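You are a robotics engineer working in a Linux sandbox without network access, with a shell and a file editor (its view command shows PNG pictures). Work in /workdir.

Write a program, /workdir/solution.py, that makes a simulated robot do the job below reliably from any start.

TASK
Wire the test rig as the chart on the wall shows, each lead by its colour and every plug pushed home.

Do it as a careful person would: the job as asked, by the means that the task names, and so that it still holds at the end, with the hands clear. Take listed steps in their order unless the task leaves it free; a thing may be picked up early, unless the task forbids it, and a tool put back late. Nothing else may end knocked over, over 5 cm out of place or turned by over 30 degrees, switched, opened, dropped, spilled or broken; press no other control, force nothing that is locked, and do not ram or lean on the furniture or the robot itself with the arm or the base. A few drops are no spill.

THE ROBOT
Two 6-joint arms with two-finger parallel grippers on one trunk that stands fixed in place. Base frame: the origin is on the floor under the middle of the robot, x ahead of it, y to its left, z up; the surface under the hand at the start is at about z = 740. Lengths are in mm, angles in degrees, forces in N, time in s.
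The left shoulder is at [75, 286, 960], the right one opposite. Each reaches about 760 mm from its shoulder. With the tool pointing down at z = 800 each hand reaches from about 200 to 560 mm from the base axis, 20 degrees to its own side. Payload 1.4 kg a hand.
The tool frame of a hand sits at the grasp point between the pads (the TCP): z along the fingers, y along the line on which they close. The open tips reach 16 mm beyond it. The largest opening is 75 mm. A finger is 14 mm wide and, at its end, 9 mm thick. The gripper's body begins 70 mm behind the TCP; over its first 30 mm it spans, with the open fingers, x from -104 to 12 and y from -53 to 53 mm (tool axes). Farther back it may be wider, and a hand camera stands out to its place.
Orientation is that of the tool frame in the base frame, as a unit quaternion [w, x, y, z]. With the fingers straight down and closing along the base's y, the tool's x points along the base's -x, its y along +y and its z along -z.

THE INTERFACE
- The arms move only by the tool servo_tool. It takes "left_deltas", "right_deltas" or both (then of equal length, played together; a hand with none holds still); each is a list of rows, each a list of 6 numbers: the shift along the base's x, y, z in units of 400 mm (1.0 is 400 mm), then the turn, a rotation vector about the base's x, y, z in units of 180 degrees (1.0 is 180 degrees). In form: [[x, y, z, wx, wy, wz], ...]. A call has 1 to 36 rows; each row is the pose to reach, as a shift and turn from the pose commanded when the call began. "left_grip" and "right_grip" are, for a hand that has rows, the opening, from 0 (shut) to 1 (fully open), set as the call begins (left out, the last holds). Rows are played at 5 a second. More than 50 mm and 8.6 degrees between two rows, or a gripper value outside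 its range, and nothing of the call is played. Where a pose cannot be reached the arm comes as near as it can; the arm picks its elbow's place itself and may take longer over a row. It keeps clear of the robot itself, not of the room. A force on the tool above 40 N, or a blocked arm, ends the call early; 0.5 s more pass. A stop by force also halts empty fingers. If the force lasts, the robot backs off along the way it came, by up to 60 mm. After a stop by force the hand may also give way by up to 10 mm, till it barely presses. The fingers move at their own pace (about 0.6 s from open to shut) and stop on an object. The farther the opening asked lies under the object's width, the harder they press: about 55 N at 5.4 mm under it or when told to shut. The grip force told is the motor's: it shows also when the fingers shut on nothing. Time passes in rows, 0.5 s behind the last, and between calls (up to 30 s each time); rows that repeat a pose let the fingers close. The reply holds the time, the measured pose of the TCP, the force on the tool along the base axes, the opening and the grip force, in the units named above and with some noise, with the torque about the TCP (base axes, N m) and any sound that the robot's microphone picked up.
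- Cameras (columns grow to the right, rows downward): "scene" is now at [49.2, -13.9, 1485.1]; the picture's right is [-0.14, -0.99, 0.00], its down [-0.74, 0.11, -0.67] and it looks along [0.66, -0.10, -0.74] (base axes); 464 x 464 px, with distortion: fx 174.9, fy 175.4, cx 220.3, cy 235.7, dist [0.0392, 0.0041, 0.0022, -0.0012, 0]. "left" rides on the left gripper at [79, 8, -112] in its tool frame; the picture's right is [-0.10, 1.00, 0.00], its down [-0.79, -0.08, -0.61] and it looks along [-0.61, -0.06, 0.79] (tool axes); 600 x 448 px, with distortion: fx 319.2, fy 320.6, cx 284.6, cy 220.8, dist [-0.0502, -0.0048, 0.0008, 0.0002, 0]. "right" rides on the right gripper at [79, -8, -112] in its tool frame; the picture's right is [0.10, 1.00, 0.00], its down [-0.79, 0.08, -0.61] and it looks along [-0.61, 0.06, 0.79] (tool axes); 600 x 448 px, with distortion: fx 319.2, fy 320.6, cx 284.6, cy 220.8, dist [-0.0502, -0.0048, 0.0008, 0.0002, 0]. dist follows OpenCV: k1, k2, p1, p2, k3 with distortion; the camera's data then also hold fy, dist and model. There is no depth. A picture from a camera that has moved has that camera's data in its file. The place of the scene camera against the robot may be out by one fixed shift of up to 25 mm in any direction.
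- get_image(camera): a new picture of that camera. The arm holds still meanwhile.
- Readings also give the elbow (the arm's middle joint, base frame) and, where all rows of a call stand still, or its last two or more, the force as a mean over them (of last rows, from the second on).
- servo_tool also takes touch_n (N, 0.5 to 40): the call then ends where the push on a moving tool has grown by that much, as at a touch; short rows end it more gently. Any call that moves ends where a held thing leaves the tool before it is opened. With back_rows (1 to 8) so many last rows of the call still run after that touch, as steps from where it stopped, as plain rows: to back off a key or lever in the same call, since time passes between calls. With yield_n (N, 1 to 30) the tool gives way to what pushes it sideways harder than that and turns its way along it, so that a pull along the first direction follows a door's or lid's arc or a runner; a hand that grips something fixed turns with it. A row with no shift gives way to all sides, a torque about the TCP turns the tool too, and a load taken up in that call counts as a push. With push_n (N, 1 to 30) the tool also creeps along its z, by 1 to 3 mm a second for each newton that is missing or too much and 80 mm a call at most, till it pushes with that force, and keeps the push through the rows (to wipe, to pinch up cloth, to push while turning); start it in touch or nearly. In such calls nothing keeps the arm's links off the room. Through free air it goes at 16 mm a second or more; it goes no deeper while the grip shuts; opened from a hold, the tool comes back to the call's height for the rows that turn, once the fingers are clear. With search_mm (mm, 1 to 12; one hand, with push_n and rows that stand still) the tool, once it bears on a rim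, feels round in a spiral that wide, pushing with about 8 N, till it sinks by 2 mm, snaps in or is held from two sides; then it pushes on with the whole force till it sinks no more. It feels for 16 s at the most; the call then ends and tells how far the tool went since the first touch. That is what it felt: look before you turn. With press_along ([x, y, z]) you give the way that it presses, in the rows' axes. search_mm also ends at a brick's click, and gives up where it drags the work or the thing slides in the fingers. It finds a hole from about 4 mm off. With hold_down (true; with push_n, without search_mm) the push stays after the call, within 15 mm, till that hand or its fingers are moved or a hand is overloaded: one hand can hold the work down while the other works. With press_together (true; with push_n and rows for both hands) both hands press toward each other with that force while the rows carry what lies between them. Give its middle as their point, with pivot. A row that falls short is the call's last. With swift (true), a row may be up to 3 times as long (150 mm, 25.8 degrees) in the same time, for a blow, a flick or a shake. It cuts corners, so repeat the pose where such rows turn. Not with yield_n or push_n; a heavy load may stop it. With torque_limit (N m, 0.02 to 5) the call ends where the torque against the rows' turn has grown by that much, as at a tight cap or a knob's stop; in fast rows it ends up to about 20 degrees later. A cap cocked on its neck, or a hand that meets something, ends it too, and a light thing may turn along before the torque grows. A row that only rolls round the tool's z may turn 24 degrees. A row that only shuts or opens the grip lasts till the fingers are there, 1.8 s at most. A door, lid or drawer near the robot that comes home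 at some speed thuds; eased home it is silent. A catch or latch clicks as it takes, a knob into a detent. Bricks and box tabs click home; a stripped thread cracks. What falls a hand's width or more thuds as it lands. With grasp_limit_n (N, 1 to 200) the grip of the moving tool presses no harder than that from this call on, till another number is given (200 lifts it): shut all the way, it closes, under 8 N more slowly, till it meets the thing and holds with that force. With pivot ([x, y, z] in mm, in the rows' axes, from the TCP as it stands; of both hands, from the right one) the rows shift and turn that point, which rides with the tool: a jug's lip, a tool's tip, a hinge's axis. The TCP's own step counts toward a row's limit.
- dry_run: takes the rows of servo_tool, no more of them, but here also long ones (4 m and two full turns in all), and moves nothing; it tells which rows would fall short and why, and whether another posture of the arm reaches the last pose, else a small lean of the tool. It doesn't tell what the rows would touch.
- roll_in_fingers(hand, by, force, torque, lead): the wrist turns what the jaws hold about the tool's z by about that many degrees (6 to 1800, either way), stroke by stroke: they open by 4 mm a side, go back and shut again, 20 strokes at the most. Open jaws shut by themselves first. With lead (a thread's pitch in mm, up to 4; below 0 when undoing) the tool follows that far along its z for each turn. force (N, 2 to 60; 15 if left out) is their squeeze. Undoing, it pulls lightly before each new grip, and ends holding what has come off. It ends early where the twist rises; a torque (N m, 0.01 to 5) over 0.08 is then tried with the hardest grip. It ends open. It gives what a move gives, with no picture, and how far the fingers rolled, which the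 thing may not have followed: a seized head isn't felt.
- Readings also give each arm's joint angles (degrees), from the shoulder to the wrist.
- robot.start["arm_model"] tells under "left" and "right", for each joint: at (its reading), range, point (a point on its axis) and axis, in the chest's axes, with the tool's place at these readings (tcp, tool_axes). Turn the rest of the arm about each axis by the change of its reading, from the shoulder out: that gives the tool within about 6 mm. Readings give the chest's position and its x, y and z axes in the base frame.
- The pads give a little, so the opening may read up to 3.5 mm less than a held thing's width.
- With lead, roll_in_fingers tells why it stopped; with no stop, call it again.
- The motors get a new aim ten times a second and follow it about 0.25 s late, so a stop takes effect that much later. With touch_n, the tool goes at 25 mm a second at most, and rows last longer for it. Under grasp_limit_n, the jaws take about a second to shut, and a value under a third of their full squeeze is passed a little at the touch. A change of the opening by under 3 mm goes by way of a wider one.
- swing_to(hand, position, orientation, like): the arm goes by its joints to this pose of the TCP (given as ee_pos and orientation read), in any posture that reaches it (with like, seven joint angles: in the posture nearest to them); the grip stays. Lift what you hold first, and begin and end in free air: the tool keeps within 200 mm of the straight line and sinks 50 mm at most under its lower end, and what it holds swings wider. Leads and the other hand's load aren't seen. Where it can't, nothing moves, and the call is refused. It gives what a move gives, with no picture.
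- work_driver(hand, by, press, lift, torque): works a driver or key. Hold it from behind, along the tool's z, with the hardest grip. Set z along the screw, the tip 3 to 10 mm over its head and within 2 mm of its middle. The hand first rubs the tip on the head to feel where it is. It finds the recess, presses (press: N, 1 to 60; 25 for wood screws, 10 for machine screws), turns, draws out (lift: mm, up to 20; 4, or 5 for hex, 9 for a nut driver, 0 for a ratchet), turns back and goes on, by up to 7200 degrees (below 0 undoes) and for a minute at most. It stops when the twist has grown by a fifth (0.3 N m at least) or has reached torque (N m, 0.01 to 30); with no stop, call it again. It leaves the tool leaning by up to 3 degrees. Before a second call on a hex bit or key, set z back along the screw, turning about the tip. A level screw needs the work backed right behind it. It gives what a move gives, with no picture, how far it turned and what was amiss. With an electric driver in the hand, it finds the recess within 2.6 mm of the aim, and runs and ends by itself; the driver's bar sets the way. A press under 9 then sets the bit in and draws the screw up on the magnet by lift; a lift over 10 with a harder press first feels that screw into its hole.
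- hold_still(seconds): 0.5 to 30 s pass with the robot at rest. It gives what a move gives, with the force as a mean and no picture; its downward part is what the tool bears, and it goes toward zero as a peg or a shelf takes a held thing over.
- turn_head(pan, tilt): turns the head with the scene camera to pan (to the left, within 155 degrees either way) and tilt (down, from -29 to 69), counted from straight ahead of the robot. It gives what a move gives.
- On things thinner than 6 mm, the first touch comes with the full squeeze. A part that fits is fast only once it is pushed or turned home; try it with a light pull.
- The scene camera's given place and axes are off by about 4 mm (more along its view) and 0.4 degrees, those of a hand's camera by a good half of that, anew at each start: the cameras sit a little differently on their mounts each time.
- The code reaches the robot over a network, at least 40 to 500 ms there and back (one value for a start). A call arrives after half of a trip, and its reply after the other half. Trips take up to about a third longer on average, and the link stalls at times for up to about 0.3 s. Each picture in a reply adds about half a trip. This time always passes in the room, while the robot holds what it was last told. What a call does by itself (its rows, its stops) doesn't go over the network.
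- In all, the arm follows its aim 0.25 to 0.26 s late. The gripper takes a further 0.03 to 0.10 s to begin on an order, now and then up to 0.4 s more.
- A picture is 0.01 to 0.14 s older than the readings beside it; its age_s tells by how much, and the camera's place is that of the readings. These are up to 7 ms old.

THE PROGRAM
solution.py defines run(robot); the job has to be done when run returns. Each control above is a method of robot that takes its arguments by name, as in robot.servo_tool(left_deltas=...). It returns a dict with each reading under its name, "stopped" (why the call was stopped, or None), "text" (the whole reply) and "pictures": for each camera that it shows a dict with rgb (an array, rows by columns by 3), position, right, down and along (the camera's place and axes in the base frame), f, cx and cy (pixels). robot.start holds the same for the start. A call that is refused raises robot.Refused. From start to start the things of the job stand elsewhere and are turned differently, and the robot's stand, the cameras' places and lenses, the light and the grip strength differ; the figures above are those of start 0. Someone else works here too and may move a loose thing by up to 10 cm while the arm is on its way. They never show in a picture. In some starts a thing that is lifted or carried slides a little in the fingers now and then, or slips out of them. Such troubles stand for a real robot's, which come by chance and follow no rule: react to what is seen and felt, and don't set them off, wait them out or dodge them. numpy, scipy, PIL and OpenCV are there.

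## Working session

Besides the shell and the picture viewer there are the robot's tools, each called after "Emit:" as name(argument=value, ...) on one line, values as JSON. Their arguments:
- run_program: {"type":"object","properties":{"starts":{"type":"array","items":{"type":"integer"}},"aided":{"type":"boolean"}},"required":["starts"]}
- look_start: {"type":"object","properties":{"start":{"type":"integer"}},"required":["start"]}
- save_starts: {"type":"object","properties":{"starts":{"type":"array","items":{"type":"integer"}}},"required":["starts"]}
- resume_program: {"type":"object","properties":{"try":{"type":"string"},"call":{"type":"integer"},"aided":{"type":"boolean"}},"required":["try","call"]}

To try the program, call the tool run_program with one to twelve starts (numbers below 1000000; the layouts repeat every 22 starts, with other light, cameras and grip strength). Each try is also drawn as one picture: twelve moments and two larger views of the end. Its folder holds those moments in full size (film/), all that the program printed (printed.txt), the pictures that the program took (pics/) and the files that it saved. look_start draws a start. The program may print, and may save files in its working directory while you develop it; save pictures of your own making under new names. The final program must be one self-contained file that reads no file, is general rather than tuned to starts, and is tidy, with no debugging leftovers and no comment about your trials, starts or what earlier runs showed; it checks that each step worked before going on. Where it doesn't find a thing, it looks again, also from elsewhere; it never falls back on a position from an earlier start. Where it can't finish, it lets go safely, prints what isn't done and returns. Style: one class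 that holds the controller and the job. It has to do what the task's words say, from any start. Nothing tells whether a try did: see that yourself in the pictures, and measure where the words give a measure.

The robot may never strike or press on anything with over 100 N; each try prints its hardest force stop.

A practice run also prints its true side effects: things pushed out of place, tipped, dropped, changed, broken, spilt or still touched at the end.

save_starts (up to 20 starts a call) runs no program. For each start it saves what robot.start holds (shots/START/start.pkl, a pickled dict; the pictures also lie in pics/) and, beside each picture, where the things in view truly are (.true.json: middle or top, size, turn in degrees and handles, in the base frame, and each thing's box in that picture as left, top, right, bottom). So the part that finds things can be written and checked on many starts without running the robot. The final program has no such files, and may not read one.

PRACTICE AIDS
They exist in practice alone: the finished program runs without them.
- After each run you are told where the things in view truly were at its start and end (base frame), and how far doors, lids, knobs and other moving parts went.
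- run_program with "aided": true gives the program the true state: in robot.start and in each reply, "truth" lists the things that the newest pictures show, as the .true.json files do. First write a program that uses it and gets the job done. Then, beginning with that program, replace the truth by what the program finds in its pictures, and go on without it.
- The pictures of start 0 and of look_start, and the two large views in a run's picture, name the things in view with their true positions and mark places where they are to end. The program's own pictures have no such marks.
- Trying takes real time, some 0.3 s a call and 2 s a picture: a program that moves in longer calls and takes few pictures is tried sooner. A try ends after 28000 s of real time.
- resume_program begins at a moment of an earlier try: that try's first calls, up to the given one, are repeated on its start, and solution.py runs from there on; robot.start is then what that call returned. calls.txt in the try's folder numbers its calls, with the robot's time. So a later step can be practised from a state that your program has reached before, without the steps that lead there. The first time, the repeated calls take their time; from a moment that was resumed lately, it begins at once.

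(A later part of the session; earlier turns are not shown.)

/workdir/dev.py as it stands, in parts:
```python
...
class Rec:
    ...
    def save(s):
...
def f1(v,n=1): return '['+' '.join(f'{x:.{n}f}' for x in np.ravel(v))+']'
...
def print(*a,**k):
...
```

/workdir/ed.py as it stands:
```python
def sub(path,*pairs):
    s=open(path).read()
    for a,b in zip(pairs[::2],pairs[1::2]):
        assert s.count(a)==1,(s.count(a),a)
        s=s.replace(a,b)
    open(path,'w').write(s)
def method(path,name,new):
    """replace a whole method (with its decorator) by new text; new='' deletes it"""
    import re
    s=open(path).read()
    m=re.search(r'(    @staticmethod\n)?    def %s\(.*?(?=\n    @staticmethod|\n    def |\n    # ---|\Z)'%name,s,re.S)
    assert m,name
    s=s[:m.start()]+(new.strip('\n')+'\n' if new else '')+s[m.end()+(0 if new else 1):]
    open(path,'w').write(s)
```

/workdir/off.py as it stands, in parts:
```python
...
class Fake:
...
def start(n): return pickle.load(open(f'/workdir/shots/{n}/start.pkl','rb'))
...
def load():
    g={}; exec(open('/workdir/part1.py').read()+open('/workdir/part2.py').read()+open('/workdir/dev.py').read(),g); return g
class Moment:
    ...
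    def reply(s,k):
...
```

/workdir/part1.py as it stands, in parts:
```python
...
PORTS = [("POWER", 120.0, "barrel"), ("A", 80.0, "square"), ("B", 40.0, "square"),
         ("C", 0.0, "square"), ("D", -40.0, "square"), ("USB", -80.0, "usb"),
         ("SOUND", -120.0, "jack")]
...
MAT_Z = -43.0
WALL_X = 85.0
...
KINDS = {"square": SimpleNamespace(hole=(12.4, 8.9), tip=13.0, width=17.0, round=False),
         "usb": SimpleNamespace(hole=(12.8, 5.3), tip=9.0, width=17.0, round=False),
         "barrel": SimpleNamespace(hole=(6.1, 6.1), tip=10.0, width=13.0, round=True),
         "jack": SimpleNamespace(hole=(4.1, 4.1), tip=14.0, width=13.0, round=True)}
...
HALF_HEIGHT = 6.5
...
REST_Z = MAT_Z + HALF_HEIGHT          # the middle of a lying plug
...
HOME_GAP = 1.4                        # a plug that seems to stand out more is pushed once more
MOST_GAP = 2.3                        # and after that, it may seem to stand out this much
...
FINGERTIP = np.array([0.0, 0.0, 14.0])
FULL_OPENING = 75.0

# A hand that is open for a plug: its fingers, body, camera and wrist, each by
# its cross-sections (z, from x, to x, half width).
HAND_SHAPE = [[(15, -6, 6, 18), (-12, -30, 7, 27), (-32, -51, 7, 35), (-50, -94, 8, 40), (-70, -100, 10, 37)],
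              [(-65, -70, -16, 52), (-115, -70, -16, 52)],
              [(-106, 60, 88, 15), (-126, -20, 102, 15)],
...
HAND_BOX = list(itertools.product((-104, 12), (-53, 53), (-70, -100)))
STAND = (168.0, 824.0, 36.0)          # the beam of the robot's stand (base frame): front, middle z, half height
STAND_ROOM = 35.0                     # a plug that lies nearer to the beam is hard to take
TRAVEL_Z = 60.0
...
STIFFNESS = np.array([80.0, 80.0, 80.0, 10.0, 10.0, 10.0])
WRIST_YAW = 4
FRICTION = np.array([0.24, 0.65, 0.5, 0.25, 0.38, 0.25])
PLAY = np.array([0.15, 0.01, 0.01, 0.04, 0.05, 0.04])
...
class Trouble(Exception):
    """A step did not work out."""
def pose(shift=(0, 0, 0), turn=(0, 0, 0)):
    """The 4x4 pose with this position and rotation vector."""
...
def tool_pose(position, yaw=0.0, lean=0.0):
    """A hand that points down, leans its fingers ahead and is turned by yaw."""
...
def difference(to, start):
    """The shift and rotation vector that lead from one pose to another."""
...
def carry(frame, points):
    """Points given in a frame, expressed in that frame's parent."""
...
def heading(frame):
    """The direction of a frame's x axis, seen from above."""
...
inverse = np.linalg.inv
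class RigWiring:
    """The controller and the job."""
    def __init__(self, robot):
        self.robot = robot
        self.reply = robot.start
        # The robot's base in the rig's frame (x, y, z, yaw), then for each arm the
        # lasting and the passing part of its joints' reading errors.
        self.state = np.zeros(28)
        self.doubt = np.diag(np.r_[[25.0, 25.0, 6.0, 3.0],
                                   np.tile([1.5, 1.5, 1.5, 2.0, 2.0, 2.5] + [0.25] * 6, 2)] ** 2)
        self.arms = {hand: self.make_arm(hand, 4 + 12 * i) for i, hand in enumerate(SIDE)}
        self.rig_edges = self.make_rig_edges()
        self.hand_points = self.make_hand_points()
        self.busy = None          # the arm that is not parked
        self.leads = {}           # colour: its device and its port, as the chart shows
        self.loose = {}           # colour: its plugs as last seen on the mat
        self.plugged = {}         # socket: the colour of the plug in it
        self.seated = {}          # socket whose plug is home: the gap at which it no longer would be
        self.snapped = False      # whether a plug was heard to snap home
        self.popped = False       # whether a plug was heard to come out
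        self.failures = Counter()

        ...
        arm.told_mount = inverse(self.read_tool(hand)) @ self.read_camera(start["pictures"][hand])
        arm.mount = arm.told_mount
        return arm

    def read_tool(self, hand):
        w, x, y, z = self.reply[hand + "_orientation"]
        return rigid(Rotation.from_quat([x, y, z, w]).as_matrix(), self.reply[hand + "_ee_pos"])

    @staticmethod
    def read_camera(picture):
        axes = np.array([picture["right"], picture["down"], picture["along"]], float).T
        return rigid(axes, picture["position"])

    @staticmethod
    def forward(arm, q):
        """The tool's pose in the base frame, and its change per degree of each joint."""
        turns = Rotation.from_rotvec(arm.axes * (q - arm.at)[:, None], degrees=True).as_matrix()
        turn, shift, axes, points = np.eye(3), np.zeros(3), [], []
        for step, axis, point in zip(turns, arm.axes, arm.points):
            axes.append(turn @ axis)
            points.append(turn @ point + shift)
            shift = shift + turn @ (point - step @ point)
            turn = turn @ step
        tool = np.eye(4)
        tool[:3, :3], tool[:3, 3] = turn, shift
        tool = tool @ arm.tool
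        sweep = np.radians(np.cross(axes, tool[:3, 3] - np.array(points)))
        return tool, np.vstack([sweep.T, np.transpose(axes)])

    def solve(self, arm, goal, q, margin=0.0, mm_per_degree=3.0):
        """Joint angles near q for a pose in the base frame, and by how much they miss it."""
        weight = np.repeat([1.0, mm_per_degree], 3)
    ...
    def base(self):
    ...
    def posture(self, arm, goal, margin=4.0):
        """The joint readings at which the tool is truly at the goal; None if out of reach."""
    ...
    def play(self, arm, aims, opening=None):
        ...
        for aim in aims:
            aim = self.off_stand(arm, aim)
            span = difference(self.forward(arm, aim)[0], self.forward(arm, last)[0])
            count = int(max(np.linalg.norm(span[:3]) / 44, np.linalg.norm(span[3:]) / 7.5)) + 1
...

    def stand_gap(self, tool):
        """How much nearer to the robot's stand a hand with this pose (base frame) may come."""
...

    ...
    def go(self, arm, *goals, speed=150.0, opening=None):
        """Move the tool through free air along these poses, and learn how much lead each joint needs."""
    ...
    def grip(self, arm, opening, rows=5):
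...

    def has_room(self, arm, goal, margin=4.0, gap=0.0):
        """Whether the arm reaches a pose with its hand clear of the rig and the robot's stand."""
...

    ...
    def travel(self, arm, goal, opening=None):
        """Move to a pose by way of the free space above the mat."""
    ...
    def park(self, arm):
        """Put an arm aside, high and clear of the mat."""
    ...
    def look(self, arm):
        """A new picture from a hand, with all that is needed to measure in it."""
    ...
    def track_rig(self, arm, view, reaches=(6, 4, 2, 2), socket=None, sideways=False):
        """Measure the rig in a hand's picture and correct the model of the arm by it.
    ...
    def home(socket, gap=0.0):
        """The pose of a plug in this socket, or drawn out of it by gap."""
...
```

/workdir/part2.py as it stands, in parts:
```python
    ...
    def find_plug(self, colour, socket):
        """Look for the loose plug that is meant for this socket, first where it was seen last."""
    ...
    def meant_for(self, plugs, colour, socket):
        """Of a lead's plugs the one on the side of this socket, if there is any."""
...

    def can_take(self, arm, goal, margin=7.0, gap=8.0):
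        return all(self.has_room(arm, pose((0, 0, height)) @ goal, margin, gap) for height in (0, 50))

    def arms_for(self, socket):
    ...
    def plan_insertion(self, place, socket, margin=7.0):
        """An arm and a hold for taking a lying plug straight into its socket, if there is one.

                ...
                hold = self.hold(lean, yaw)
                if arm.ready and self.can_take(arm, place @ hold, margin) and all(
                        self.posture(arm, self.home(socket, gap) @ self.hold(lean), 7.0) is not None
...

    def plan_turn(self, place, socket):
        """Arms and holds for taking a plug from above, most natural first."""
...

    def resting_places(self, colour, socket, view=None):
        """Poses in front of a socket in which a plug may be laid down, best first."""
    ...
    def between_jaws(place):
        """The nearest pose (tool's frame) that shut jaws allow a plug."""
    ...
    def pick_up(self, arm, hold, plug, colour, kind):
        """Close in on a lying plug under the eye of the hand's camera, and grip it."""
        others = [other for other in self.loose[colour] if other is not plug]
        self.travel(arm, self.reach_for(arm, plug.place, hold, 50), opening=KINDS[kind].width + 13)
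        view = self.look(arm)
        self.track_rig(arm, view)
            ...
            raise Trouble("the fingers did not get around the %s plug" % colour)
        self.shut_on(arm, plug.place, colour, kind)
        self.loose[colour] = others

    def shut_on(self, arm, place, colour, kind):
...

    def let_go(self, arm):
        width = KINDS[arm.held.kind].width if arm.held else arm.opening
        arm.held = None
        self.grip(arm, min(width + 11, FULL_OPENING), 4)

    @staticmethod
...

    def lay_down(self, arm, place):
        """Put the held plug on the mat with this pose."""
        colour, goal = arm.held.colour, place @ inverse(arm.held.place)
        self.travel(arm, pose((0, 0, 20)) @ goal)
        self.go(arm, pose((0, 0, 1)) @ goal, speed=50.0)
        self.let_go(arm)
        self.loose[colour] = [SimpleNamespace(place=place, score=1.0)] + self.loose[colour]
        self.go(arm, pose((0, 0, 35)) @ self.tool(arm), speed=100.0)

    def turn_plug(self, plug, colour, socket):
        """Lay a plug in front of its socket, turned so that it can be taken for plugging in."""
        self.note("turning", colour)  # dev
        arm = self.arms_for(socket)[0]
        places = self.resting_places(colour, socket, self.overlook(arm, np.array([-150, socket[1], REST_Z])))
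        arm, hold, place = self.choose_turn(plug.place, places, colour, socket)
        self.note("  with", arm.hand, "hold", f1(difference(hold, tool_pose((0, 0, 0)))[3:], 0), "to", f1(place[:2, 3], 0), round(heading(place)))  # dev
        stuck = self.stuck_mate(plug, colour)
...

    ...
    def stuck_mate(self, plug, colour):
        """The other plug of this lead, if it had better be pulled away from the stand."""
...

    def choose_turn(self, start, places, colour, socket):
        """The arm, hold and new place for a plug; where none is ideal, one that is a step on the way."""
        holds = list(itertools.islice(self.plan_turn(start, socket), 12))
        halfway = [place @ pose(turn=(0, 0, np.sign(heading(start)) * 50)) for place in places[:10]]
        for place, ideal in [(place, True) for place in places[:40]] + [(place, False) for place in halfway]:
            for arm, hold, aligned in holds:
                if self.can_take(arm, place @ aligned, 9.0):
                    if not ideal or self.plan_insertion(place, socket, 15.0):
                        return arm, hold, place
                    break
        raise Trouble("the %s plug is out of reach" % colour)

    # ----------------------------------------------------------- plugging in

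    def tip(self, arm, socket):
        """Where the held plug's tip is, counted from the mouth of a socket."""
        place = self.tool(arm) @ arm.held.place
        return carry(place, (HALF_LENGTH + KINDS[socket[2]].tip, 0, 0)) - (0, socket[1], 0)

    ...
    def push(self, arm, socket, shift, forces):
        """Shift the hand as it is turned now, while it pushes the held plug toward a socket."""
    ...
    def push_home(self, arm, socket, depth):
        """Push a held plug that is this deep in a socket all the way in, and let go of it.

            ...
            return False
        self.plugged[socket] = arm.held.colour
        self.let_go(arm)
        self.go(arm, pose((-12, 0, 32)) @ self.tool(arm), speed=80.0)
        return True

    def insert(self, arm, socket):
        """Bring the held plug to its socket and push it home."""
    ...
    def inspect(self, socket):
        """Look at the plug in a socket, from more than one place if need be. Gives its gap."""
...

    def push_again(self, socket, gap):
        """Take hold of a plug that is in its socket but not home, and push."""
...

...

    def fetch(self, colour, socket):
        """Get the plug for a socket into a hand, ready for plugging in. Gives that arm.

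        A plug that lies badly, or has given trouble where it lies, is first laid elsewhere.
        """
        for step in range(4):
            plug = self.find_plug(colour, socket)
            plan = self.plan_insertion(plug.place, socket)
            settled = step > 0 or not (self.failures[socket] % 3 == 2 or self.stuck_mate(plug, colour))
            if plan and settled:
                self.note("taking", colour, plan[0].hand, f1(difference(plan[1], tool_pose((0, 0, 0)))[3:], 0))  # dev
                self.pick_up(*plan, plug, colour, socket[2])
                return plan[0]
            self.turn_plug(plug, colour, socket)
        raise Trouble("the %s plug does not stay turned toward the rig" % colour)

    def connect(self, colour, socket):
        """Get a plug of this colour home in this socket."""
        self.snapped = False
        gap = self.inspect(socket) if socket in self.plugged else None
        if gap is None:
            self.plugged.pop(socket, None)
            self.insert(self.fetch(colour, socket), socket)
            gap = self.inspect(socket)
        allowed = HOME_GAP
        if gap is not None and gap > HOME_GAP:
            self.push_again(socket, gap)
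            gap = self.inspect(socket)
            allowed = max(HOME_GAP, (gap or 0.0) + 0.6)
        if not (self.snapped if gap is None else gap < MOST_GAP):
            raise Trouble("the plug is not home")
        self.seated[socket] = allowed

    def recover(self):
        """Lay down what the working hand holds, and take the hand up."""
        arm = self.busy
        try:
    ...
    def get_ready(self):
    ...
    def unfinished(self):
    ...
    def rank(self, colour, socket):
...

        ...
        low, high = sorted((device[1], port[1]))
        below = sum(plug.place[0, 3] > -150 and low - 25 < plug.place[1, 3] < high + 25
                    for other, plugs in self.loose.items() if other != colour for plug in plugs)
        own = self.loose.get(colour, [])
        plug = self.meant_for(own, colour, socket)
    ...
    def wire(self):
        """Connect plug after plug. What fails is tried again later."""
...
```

```bash
cd /workdir && cat > tmp/e1.py <<'E'
from ed import *
sub('part1.py',
'''# A hand that is open for a plug: its fingers, body, camera and wrist, each by
# its cross-sections (z, from x, to x, half width).
HAND_SHAPE = [[(15, -6, 6, 18), (-12, -30, 7, 27), (-32, -51, 7, 35), (-50, -94, 8, 40), (-70, -100, 10, 37)],
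              [(-65, -70, -16, 52), (-115, -70, -16, 52)],''',
'''# A hand's shut fingers, body, camera and wrist, each by its cross-sections (z, from x, to x, half width).
HAND_SHAPE = [[(15, -6, 6, 3), (-12, -30, 7, 12), (-32, -51, 7, 20), (-50, -94, 8, 25), (-70, -100, 10, 22)],
              [(-65, -70, -16, 54), (-115, -70, -16, 54)],''',
'STAND = (168.0, 824.0, 36.0) ','STAND = (167.0, 824.0, 36.0) ',
'WRIST_YAW = 4\n','ELBOW, WRIST_YAW = 2, 4\n',
'            aim = self.off_stand(arm, aim)\n','            aim = self.off_stand(arm, aim, arm.opening if opening is None else opening)\n',
)
method('part1.py','stand_gap','''
    def stand_gap(self, tool, opening):
        """How much nearer to the robot's stand a hand with this pose (base frame) may come."""
        x, _, z = self.hand_at(tool, opening)
        front, middle, half = STAND
        return np.min(x + 3 * np.maximum(np.abs(z - middle) - half, 0)) - front
''')
method('part1.py','off_stand','''
    def off_stand(self, arm, q, opening):
        """These joint angles, or ones nearby that keep the hand off the robot's stand."""
        tool = self.forward(arm, q)[0]
        lack = min(-self.stand_gap(tool, opening), 20.0)
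        return self.solve(arm, pose((lack, 0, 0)) @ tool, q)[0] if lack > 0.05 else q
''')
method('part1.py','make_hand_points','''
    @staticmethod
    def make_hand_points():
        """Points on the shut hand, and how they move for each mm that it opens."""
        parts = []
        for part in HAND_SHAPE:
            rings = [[(x, y, z) for x in np.linspace(low, high, 5) for y in (-half, 0, half)]
                     for z, low, high, half in part]
            parts.append(np.vstack([np.linspace(a, b, 4).reshape(-1, 3) for a, b in zip(rings, rings[1:])]))
        spread = [np.sign(parts[0]) * (0, 0.5, 0)] + [np.zeros_like(part) for part in parts[1:]]
        return np.vstack(parts), np.vstack(spread)

    def hand_at(self, tool, opening):
        """The x, y and z of the points on a hand with this pose."""
        shut, spread = self.hand_points
        return carry(tool, shut + opening * spread).T
''')
method('part1.py','has_room','''
    def has_room(self, arm, goal, margin=4.0, gap=0.0, opening=30.0, bend=28.0):
        """Whether the arm reaches a pose with its elbow bent and its hand clear of the rig and the stand."""
        x, y, z = self.hand_at(goal, opening)
        hits = (np.abs(y) < 425) & (((x > -14) & (z < -30)) | ((x > -3) & (z < 36)) | ((x > 8) & (z < 85)))
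        hits |= max(x.max(), carry(goal, HAND_BOX)[:, 0].max()) > WALL_X - 13
        for socket in self.plugged:
            hits |= (x > -42) & (np.abs(y - socket[1]) < 12) & (np.abs(z) < 12)
        if hits.any() or self.stand_gap(inverse(self.base()) @ goal, opening) < gap - 25:
            return False
        q = self.posture(arm, goal, margin)
        return q is not None and q[ELBOW] > bend and self.stand_gap(self.forward(arm, q)[0], opening) > gap
''')
method('part2.py','hold','''
    @staticmethod
    def hold(lean, yaw=0.0, along=-6.3):
        """A hand's pose in the frame of a lying plug, with its fingertips just above the mat."""
        hand = tool_pose((0, 0, 0), yaw, lean)
        tips = carry(hand, list(itertools.product((-6, 6), (-3, 3), (14.7,))))
        hand[:3, 3] = -carry(hand, FINGERTIP) + (along, 0, 0)
        hand[2, 3] = -4.5 - tips[:, 2].min()
        return hand

    @staticmethod
    def twist(hold):
        """The angle between the pads and the plug in this hold."""
        return np.degrees(np.arcsin(abs(hold[0, 1])))

    def opening_for(self, hold, kind):
        return KINDS[kind].width + 13 + 0.6 * max(self.twist(hold) - 10, 0)
''')
method('part2.py','can_take','''
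    def can_take(self, arm, place, hold, kind, margin=7.0, gap=8.0):
        return all(self.has_room(arm, pose((0, 0, height)) @ place @ hold, margin, gap,
                                 self.opening_for(hold, kind), 50.0) for height in (0, 50))
''')
sub('part2.py','arm.ready and self.can_take(arm, place @ hold, margin) and all(','self.can_take(arm, place, hold, socket[2], margin) and all(')
method('part2.py','plan_turn','''
    def plan_turn(self, place, socket, gaps=(8.0, 2.0, -4.0)):
        """Arms and holds for taking a plug from above, most natural first.

        Near the stand or the rig the hand has to be twisted against the plug. With
        each hold comes the one that results when the shutting jaws turn the plug.
        """
        options = sorted(
            itertools.product((15, 0, -15, 30, -25, 45), (0, 12, -12, 24, -24, 35, -35, 45, -45, 55, -55),
                              (0, 180), range(1 + (socket in PORTS))),
            key=lambda o: abs(o[0] - 12) / 15 + abs(o[1]) / 6 + o[2] / 90 + 4 * o[3])
        for gap, (lean, yaw, flip, other) in itertools.product(gaps, options):
            arm, hold = self.arms_for(socket)[other], self.hold(lean, yaw + flip, -2.0)
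            if self.can_take(arm, place, hold, socket[2], gap=gap):
                yield arm, hold, self.hold(lean, flip, -2.0)
''')
sub('part2.py','opening=KINDS[kind].width + 13)\n        view = self.look(arm)','opening=self.opening_for(hold, kind))\n        view = self.look(arm)',
'''        self.shut_on(arm, plug.place, colour, kind)
        self.loose[colour] = others
''','''        self.shut_on(arm, plug.place, colour, kind, crooked=self.twist(hold) > 15)
        self.loose[colour] = others
        clear = plug.place @ pose((-30, 0, 4)) @ inverse(plug.place) @ self.tool(arm)
        if self.has_room(arm, clear, gap=8.0):      # out from under any lead that lies on the tip
            self.go(arm, clear, speed=80.0)
''')
method('part2.py','shut_on','''
    def shut_on(self, arm, place, colour, kind, crooked=False):
        """Shut the fingers on a plug with this pose. A crooked grip may hold it by its corners."""
        self.grip(arm, 0.0, 6)
        self.note("  width", arm.opening, self.reply[arm.hand + "_finger_force"])  # dev
        if not 2 * HALF_HEIGHT - 4.0 < arm.opening < (34.0 if crooked else KINDS[kind].width + 0.5):
            raise Trouble("the fingers did not shut on the %s plug alone" % colour)
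        arm.held = SimpleNamespace(colour=colour, kind=kind, on_edge=arm.opening < KINDS[kind].width - 4.0,
                                   place=self.between_jaws(inverse(self.tool(arm)) @ place))
''')
method('part2.py','let_go','''
    def let_go(self, arm):
        arm.held = None
        self.grip(arm, min(max(arm.opening, 11.0) + 12.5, FULL_OPENING), 4)
''')
method('part2.py','lay_down','''
    def lay_down(self, arm, place):
        """Put the held plug on the mat with this pose. One that was taken on its edge is tipped over."""
        colour, goal, away = arm.held.colour, place @ inverse(arm.held.place), np.array([0, 0, 35.0])
        for side in (1, -1) if arm.held.on_edge else ():
            tilted = place @ pose(turn=(52 * side, 0, 0)) @ inverse(arm.held.place)
            tilted[2, 3] += MAT_Z + 2 - self.hand_at(tilted, 24.0)[2].min()
            if self.has_room(arm, tilted, gap=20.0):
                goal, away = tilted, place[:3, :3] @ (0, -20 * side, 8)
                break
        self.travel(arm, pose((0, 0, 20)) @ goal)
        self.go(arm, pose((0, 0, 1)) @ goal, speed=50.0)
        self.let_go(arm)
        self.loose[colour] = [SimpleNamespace(place=place, score=1.0)] + self.loose[colour]
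        self.go(arm, pose(away) @ self.tool(arm), speed=100.0)
''')
sub('part2.py','if self.can_take(arm, place @ aligned, 9.0):','if self.can_take(arm, place, aligned, socket[2], 9.0):')
E
PYTHONPATH=. python tmp/e1.py && grep -n "ready\|can_take\|stand_gap\|hand_points" part1.py part2.py
```

```text
part1.py:162:        self.hand_points = self.make_hand_points()
part1.py:187:            leads=np.outer((-1, 1), FRICTION + PLAY), adrift=False, ready=False,
part1.py:318:    def stand_gap(self, tool, opening):
part1.py:327:        lack = min(-self.stand_gap(tool, opening), 20.0)
part1.py:425:    def make_hand_points():
part1.py:437:        shut, spread = self.hand_points
part1.py:447:        if hits.any() or self.stand_gap(inverse(self.base()) @ goal, opening) < gap - 25:
part1.py:450:        return q is not None and q[ELBOW] > bend and self.stand_gap(self.forward(arm, q)[0], opening) > gap
part2.py:150:    def can_take(self, arm, place, hold, kind, margin=7.0, gap=8.0):
part2.py:165:                if self.can_take(arm, place, hold, socket[2], margin) and all(
part2.py:183:            if self.can_take(arm, place, hold, socket[2], gap=gap):
part2.py:344:                if self.can_take(arm, place, aligned, socket[2], 9.0):
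part2.py:510:        """Get the plug for a socket into a hand, ready for plugging in. Gives that arm.
part2.py:560:    def get_arm_ready(self, arm):
part2.py:570:                arm.ready = True
part2.py:574:    def get_ready(self):
part2.py:580:            self.get_arm_ready(arm)
part2.py:632:            self.get_ready()
```

```bash
cd /workdir && cat > tmp/e1.py <<'E'
from ed import *
sub('part1.py',' adrift=False, ready=False,',' adrift=False,','STAND_ROOM = 35.0 ','STAND_ROOM = 10.0 ')
sub('part2.py','                arm.ready = True\n','')
method('part2.py','choose_turn','''
    def choose_turn(self, start, places, colour, socket):
        """The arm, hold and new place for a plug. The lead turns a plug back a little when it is let go.

        Where no place is ideal, one is chosen that is a step on the way.
        """
        holds = list(itertools.islice(self.plan_turn(start, socket), 12))
        holds = holds[self.failures[socket] % 4:] or holds
        halfway = [place @ pose(turn=(0, 0, np.sign(heading(start)) * 50)) for place in places[:10]]
        for options, turns in ((places[:30], (0, -25)), (places[:40], (0,)), (halfway, ())):
            for place in options:
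                ends = [place @ pose(turn=(0, 0, np.sign(heading(place)) * turn)) for turn in turns]
                if all(self.plan_insertion(end, socket, 15.0) for end in ends):
                    for arm, hold, aligned in holds:
                        if self.can_take(arm, place, aligned, socket[2], 9.0):
                            return arm, hold, place
        raise Trouble("the %s plug is out of reach" % colour)
''')
method('part2.py','fetch','''
    def fetch(self, colour, socket):
        """Get the plug for a socket into a hand, ready for plugging in. Gives that arm.

        A plug that lies badly, or has given trouble where it lies, is first laid elsewhere.
        """
        for step in range(5):
            plug = self.find_plug(colour, socket)
            settled = step > 0 or not (self.failures[socket] % 3 == 2 or self.stuck_mate(plug, colour))
            plan = settled and self.plan_insertion(plug.place, socket)
            if not plan:
                self.turn_plug(plug, colour, socket)
                continue
            arm, hold = plan
            self.note("taking", colour, arm.hand, f1(difference(hold, tool_pose((0, 0, 0)))[3:], 0))  # dev
            self.pick_up(arm, hold, plug, colour, socket[2])
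            if not arm.held.on_edge:
                return arm
            self.lay_down(arm, plug.place)
        raise Trouble("the %s plug does not come to lie well" % colour)
''')
method('part2.py','push_again','''
    def take_plugged(self, socket, gap):
        """Take hold of a plug that is in its socket but not home. Gives the arm."""
        place, hold = self.home(socket, gap), self.hold(48)
        arm = max(self.arms_for(socket), key=lambda arm: self.posture(arm, place @ hold) is not None)
        self.travel(arm, pose((-10, 0, 28)) @ place @ hold, opening=self.opening_for(hold, socket[2]))
        self.track_rig(arm, self.look(arm))
        self.go(arm, place @ hold, speed=40.0)
        self.shut_on(arm, place, self.plugged[socket], socket[2])
        return arm

    def push_again(self, socket, gap):
        arm = self.take_plugged(socket, gap)
        self.snapped = False
        self.push(arm, socket, (0, 0, 0), (0.0, 3.5))
        if not self.push_home(arm, socket, KINDS[socket[2]].tip - gap):
            self.leave_plugged(arm, socket)

    def pull_out(self, socket, gap):
        """Draw a plug that will not go home out again, clear of any lead that it may have pinched."""
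        arm = self.take_plugged(socket, gap)
        self.push(arm, socket, (-22, 0, 0), (0.0, -4.0, -2.0, 0.0))
        if self.tip(arm, socket)[0] > 0:
            self.leave_plugged(arm, socket)
        else:
            del self.plugged[socket]
            self.go(arm, pose((-65, 0, -12)) @ self.tool(arm), speed=60.0)

    def leave_plugged(self, arm, socket):
        self.plugged[socket] = arm.held.colour
        self.let_go(arm)
        self.go(arm, pose((-12, 0, 32)) @ self.tool(arm), speed=80.0)
''')
sub('part2.py','''        self.plugged[socket] = arm.held.colour
        self.let_go(arm)
        self.go(arm, pose((-12, 0, 32)) @ self.tool(arm), speed=80.0)
        return True
''','''        self.leave_plugged(arm, socket)
        return True
''')
method('part2.py','connect','''
    def connect(self, colour, socket):
        """Get a plug of this colour home in this socket."""
        self.snapped, gap = False, None
        if socket in self.plugged or self.failures[socket] % 3 == 2:
            self.plugged[socket] = colour
            gap = self.inspect(socket)
        if gap is None:
            self.plugged.pop(socket, None)
            self.insert(self.fetch(colour, socket), socket)
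            gap = self.inspect(socket)
        if gap is not None and gap > HOME_GAP:
            self.push_again(socket, gap)
            gap = self.inspect(socket)
        if not (self.snapped if gap is None else gap < MOST_GAP):
            if gap is not None and self.failures[socket] % 2:
                self.pull_out(socket, gap)
            raise Trouble("the plug is not home")
        self.seated[socket] = max(HOME_GAP, (gap or 0.0) + 0.6)
''')
sub('part2.py','''        below = sum(plug.place[0, 3] > -150 and low - 25 < plug.place[1, 3] < high + 25
                    for other, plugs in self.loose.items() if other != colour for plug in plugs)
''','''        others = [plug.place[:2, 3] for other, plugs in self.loose.items() if other != colour for plug in plugs]
        below = sum((x > -150) + 2 * (x > -75) for x, y in others if low - 25 < y < high + 25)
''')
E
PYTHONPATH=. python tmp/e1.py
cat > job8.py <<'E'
def edge_test(w):
    colour='yellow'; socket=w.leads[colour][0]
    for k,(lean,sock) in enumerate(((0,w.leads[colour][0]),(0,w.leads[colour][1]))):
        plug=w.find_plug(colour,sock); arm,hold,_=next(w.plan_turn(plug.place,sock))
        w.pick_up(arm,hold,plug,colour,'square'); arm.held.on_edge=True
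        w.lay_down(arm,pose((-130,plug.place[1,3]*0.8+30,REST_Z),(0,0,heading(plug.place)*(0.5,0.9)[k])))
        w.mark(colour,sock)
        try: w.connect(colour,sock)
        except Trouble as t: print(t); w.failures[sock]+=1; w.recover()
def run(robot):
    global _LOG; _LOG=open('log.txt','w')
    globals()['MOST_TRIES']=3
    rec=Rec(robot); w=RigWiring(rec)
    try:
        w.get_ready()
        X=lambda p:carry(inverse(w.base()),p.place[:3,3])[0]
        keep=[c for c,l in w.loose.items() if any(X(p)<232 or p.place[0,3]>-56 and c!='blue' for p in l)]
        if not keep or any(p.score<0.9 for p in w.loose['white']): keep.append('white')
        print('keep',keep)
        if keep==['white']: edge_test(w); keep.append('yellow')
        w.leads={c:w.leads[c] for c in keep}
        w.wire(); w.park(w.busy); print('left',w.unfinished())
    except Exception: _tb.print_exc(); print(_tb.format_exc())
    finally: rec.save(); _pk.dump(w.__dict__.get('snaps'),open('snaps.pkl','wb')); print('clock',w.reply['clock'],'calls',rec.n,'pics',rec.pics,'real',round(_time.time()-_T0))
E
cat part1.py part2.py dev.py job8.py > solution.py
cat > t50.py <<'E'
from off import *
g=load(); globals().update(g)
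import json,glob,time
leads=pickle.loads(dict(pickle.load(open('runs/027_start42/snaps.pkl','rb')))[20])['leads']
rigs={6:(457.5,-150),10:(457.5,-50),11:(457.5,-50),12:(557.5,-50),13:(457.5,-100),14:(457.5,-50),16:(457.5,-100),19:(457.5,-50),20:(457.5,-50)}
for n,(x,y) in rigs.items():
    w=RigWiring(Fake(start(n))); w.leads=leads; w.state[:4]=(-x,-y,-782.5,0); w.note=lambda *a:print('      ',*a)
    T=json.load(open(glob.glob(f'shots/{n}/pics/*scene*.true.json')[0]))['things']
    print('layout',n)
    for c,socks in leads.items():
        P=[w.base()@pose(t['centre'],(0,0,t['yaw']+90)) for t in T if t['name']==c+' plug']
        if len(P)<2: continue
        for p in P: p[2,3]=REST_Z
        w.loose[c]=[SimpleNamespace(place=p) for p in P]
        for s in socks:
            pl=w.meant_for(w.loose[c],c,s); p=pl.place; t=time.time()
            if p[0,3]+x>235 and p[0,3]<-56: continue
            plan=w.plan_insertion(p,s)
            if plan: o=f'direct {plan[0].hand} {f1(difference(plan[1],tool_pose((0,0,0)))[3:],0)}'
            else:
                try:
                    arm,hold,place=w.choose_turn(p,w.resting_places(c,s),c,s); q=w.posture(arm,p@hold)
                    o=f'turn {arm.hand} twist {np.degrees(np.arctan2(-hold[0,1],hold[1,1])):.0f} lean {np.degrees(np.arcsin(hold[2,0])):.0f} gap {w.stand_gap(w.forward(arm,q)[0],w.opening_for(hold,s[2])):.0f} -> {f1(place[:2,3],0)} {heading(place):.0f}'
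                except Trouble as e: o=str(e)
            print('  ',c,s[0],f1(p[:2,3]+(x,y),0),round(heading(p)),o,round(time.time()-t,1))
E
python t50.py
```

```text
layout 6
   red BATTERY [210 263] 89 turn left twist -156 lean 25 gap 12 -> [-90 342] 40 0.2
   red POWER [204 -87] -91 turn right twist 145 lean 25 gap 12 -> [-90 150] -40 0.3
   green SERVO [226 -533] -85 turn right twist -24 lean -45 gap 10 -> [-90 -178] -40 0.4
   green D [196 -181] 95 turn right twist -45 lean 25 gap 3 -> [-120 -70] 60 1.3
layout 10
   green SERVO [189 -453] -99 turn right twist 125 lean 25 gap 13 -> [-90 -178] -40 0.2
   blue A [418 -116] -81 turn left twist 45 lean -45 gap 116 -> [-90 110] -40 0.2
   white CAMERA [417 -356] -78 direct right [4 -45 9] 0.0
layout 11
   green D [188 -99] 98 turn left twist -125 lean 15 gap 3 -> [-90 -70] 20 0.7
layout 12
   white CAMERA [506 -429] -71 direct right [0 -45 0] 0.0
layout 13
   red BATTERY [224 214] 88 turn left twist -168 lean 15 gap 10 -> [-90 312] 40 0.7
   red POWER [210 -136] -92 turn right twist 156 lean 15 gap 9 -> [-90 150] -40 0.4
layout 14
   red BATTERY [211 349] 86 turn left twist -24 lean 15 gap 11 -> [-120 342] 60 0.7
   red POWER [186 1] -94 turn right twist 135 lean 25 gap 0 -> [-90 120] -40 0.4
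   yellow B [408 -55] -74 direct left [0 -45 0] 0.0
   green D [228 -93] 94 direct right [0 -45 0] 0.0
layout 16
   red BATTERY [219 259] 86 turn left twist -156 lean 15 gap 14 -> [-90 312] 40 0.7
   red POWER [194 -90] -94 turn right twist 145 lean 25 gap 4 -> [-90 150] -40 0.5
   blue SONAR [410 300] 86 direct left [-4 -45 -9] 0.0
   white CAMERA [415 -403] -73 direct right [0 -45 0] 0.0
layout 19
   red POWER [210 15] -96 turn right twist 156 lean 15 gap 11 -> [-90 120] -40 0.4
   green SERVO [189 -432] -99 turn right twist 125 lean 25 gap 13 -> [-90 -178] -40 0.3
layout 20
   red POWER [230 19] -94 direct left [0 -45 0] 0.0
   yellow JOYSTICK [204 262] 87 turn left twist -135 lean 25 gap 12 -> [-90 260] 40 0.3
   yellow B [184 -90] -93 the yellow plug is out of reach 1.0
   green SERVO [226 -422] -95 direct right [-4 -45 -9] 0.0
```

```bash
cd /workdir && ls && wc -l part1.py part2.py dev.py job8.py solution.py
```

```text
an1.py
an2.py
armfit.py
ba.py
ba2.py
ba3.py
base.py
col.py
dev.py
ed.py
fcal.py
fing.py
jam1.py
job1.py
job2.py
job2b.py
job2c.py
job3.py
job4.py
job5.py
job6.py
job7.py
job8.py
kin.py
lg.sh
main_dev.py
mk.sh
mos.py
off.py
old
part1.py
part2.py
pics
res.py
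runs
s1.py
shots
solution.py
start0
t1.py
t10.py
t11.py
t12.py
t13.py
t14.py
t15.py
t16.py
t17.py
t18.py
t19.py
t2.py
t20.py
t21.py
t22.py
t23.py
t24.py
t25.py
t26.py
t27.py
t28.py
t29.py
t3.py
t30.py
t31.py
t32.py
t33.py
t34.py
t35.py
t36.py
t37.py
t38.py
t39.py
t4.py
t40.py
t41.py
t42.py
t43.py
t44.py
t45.py
t46.py
t47.py
t48.py
t49.py
t5.py
t50.py
t51.py
t52.py
t53.py
t54.py
t55.py
t56.py
t57.py
t6.py
t7.py
t8.py
t9.py
tmp
tools.py
   951 part1.py
   679 part2.py
    42 dev.py
    24 job8.py
  1696 solution.py
  3392 total
```

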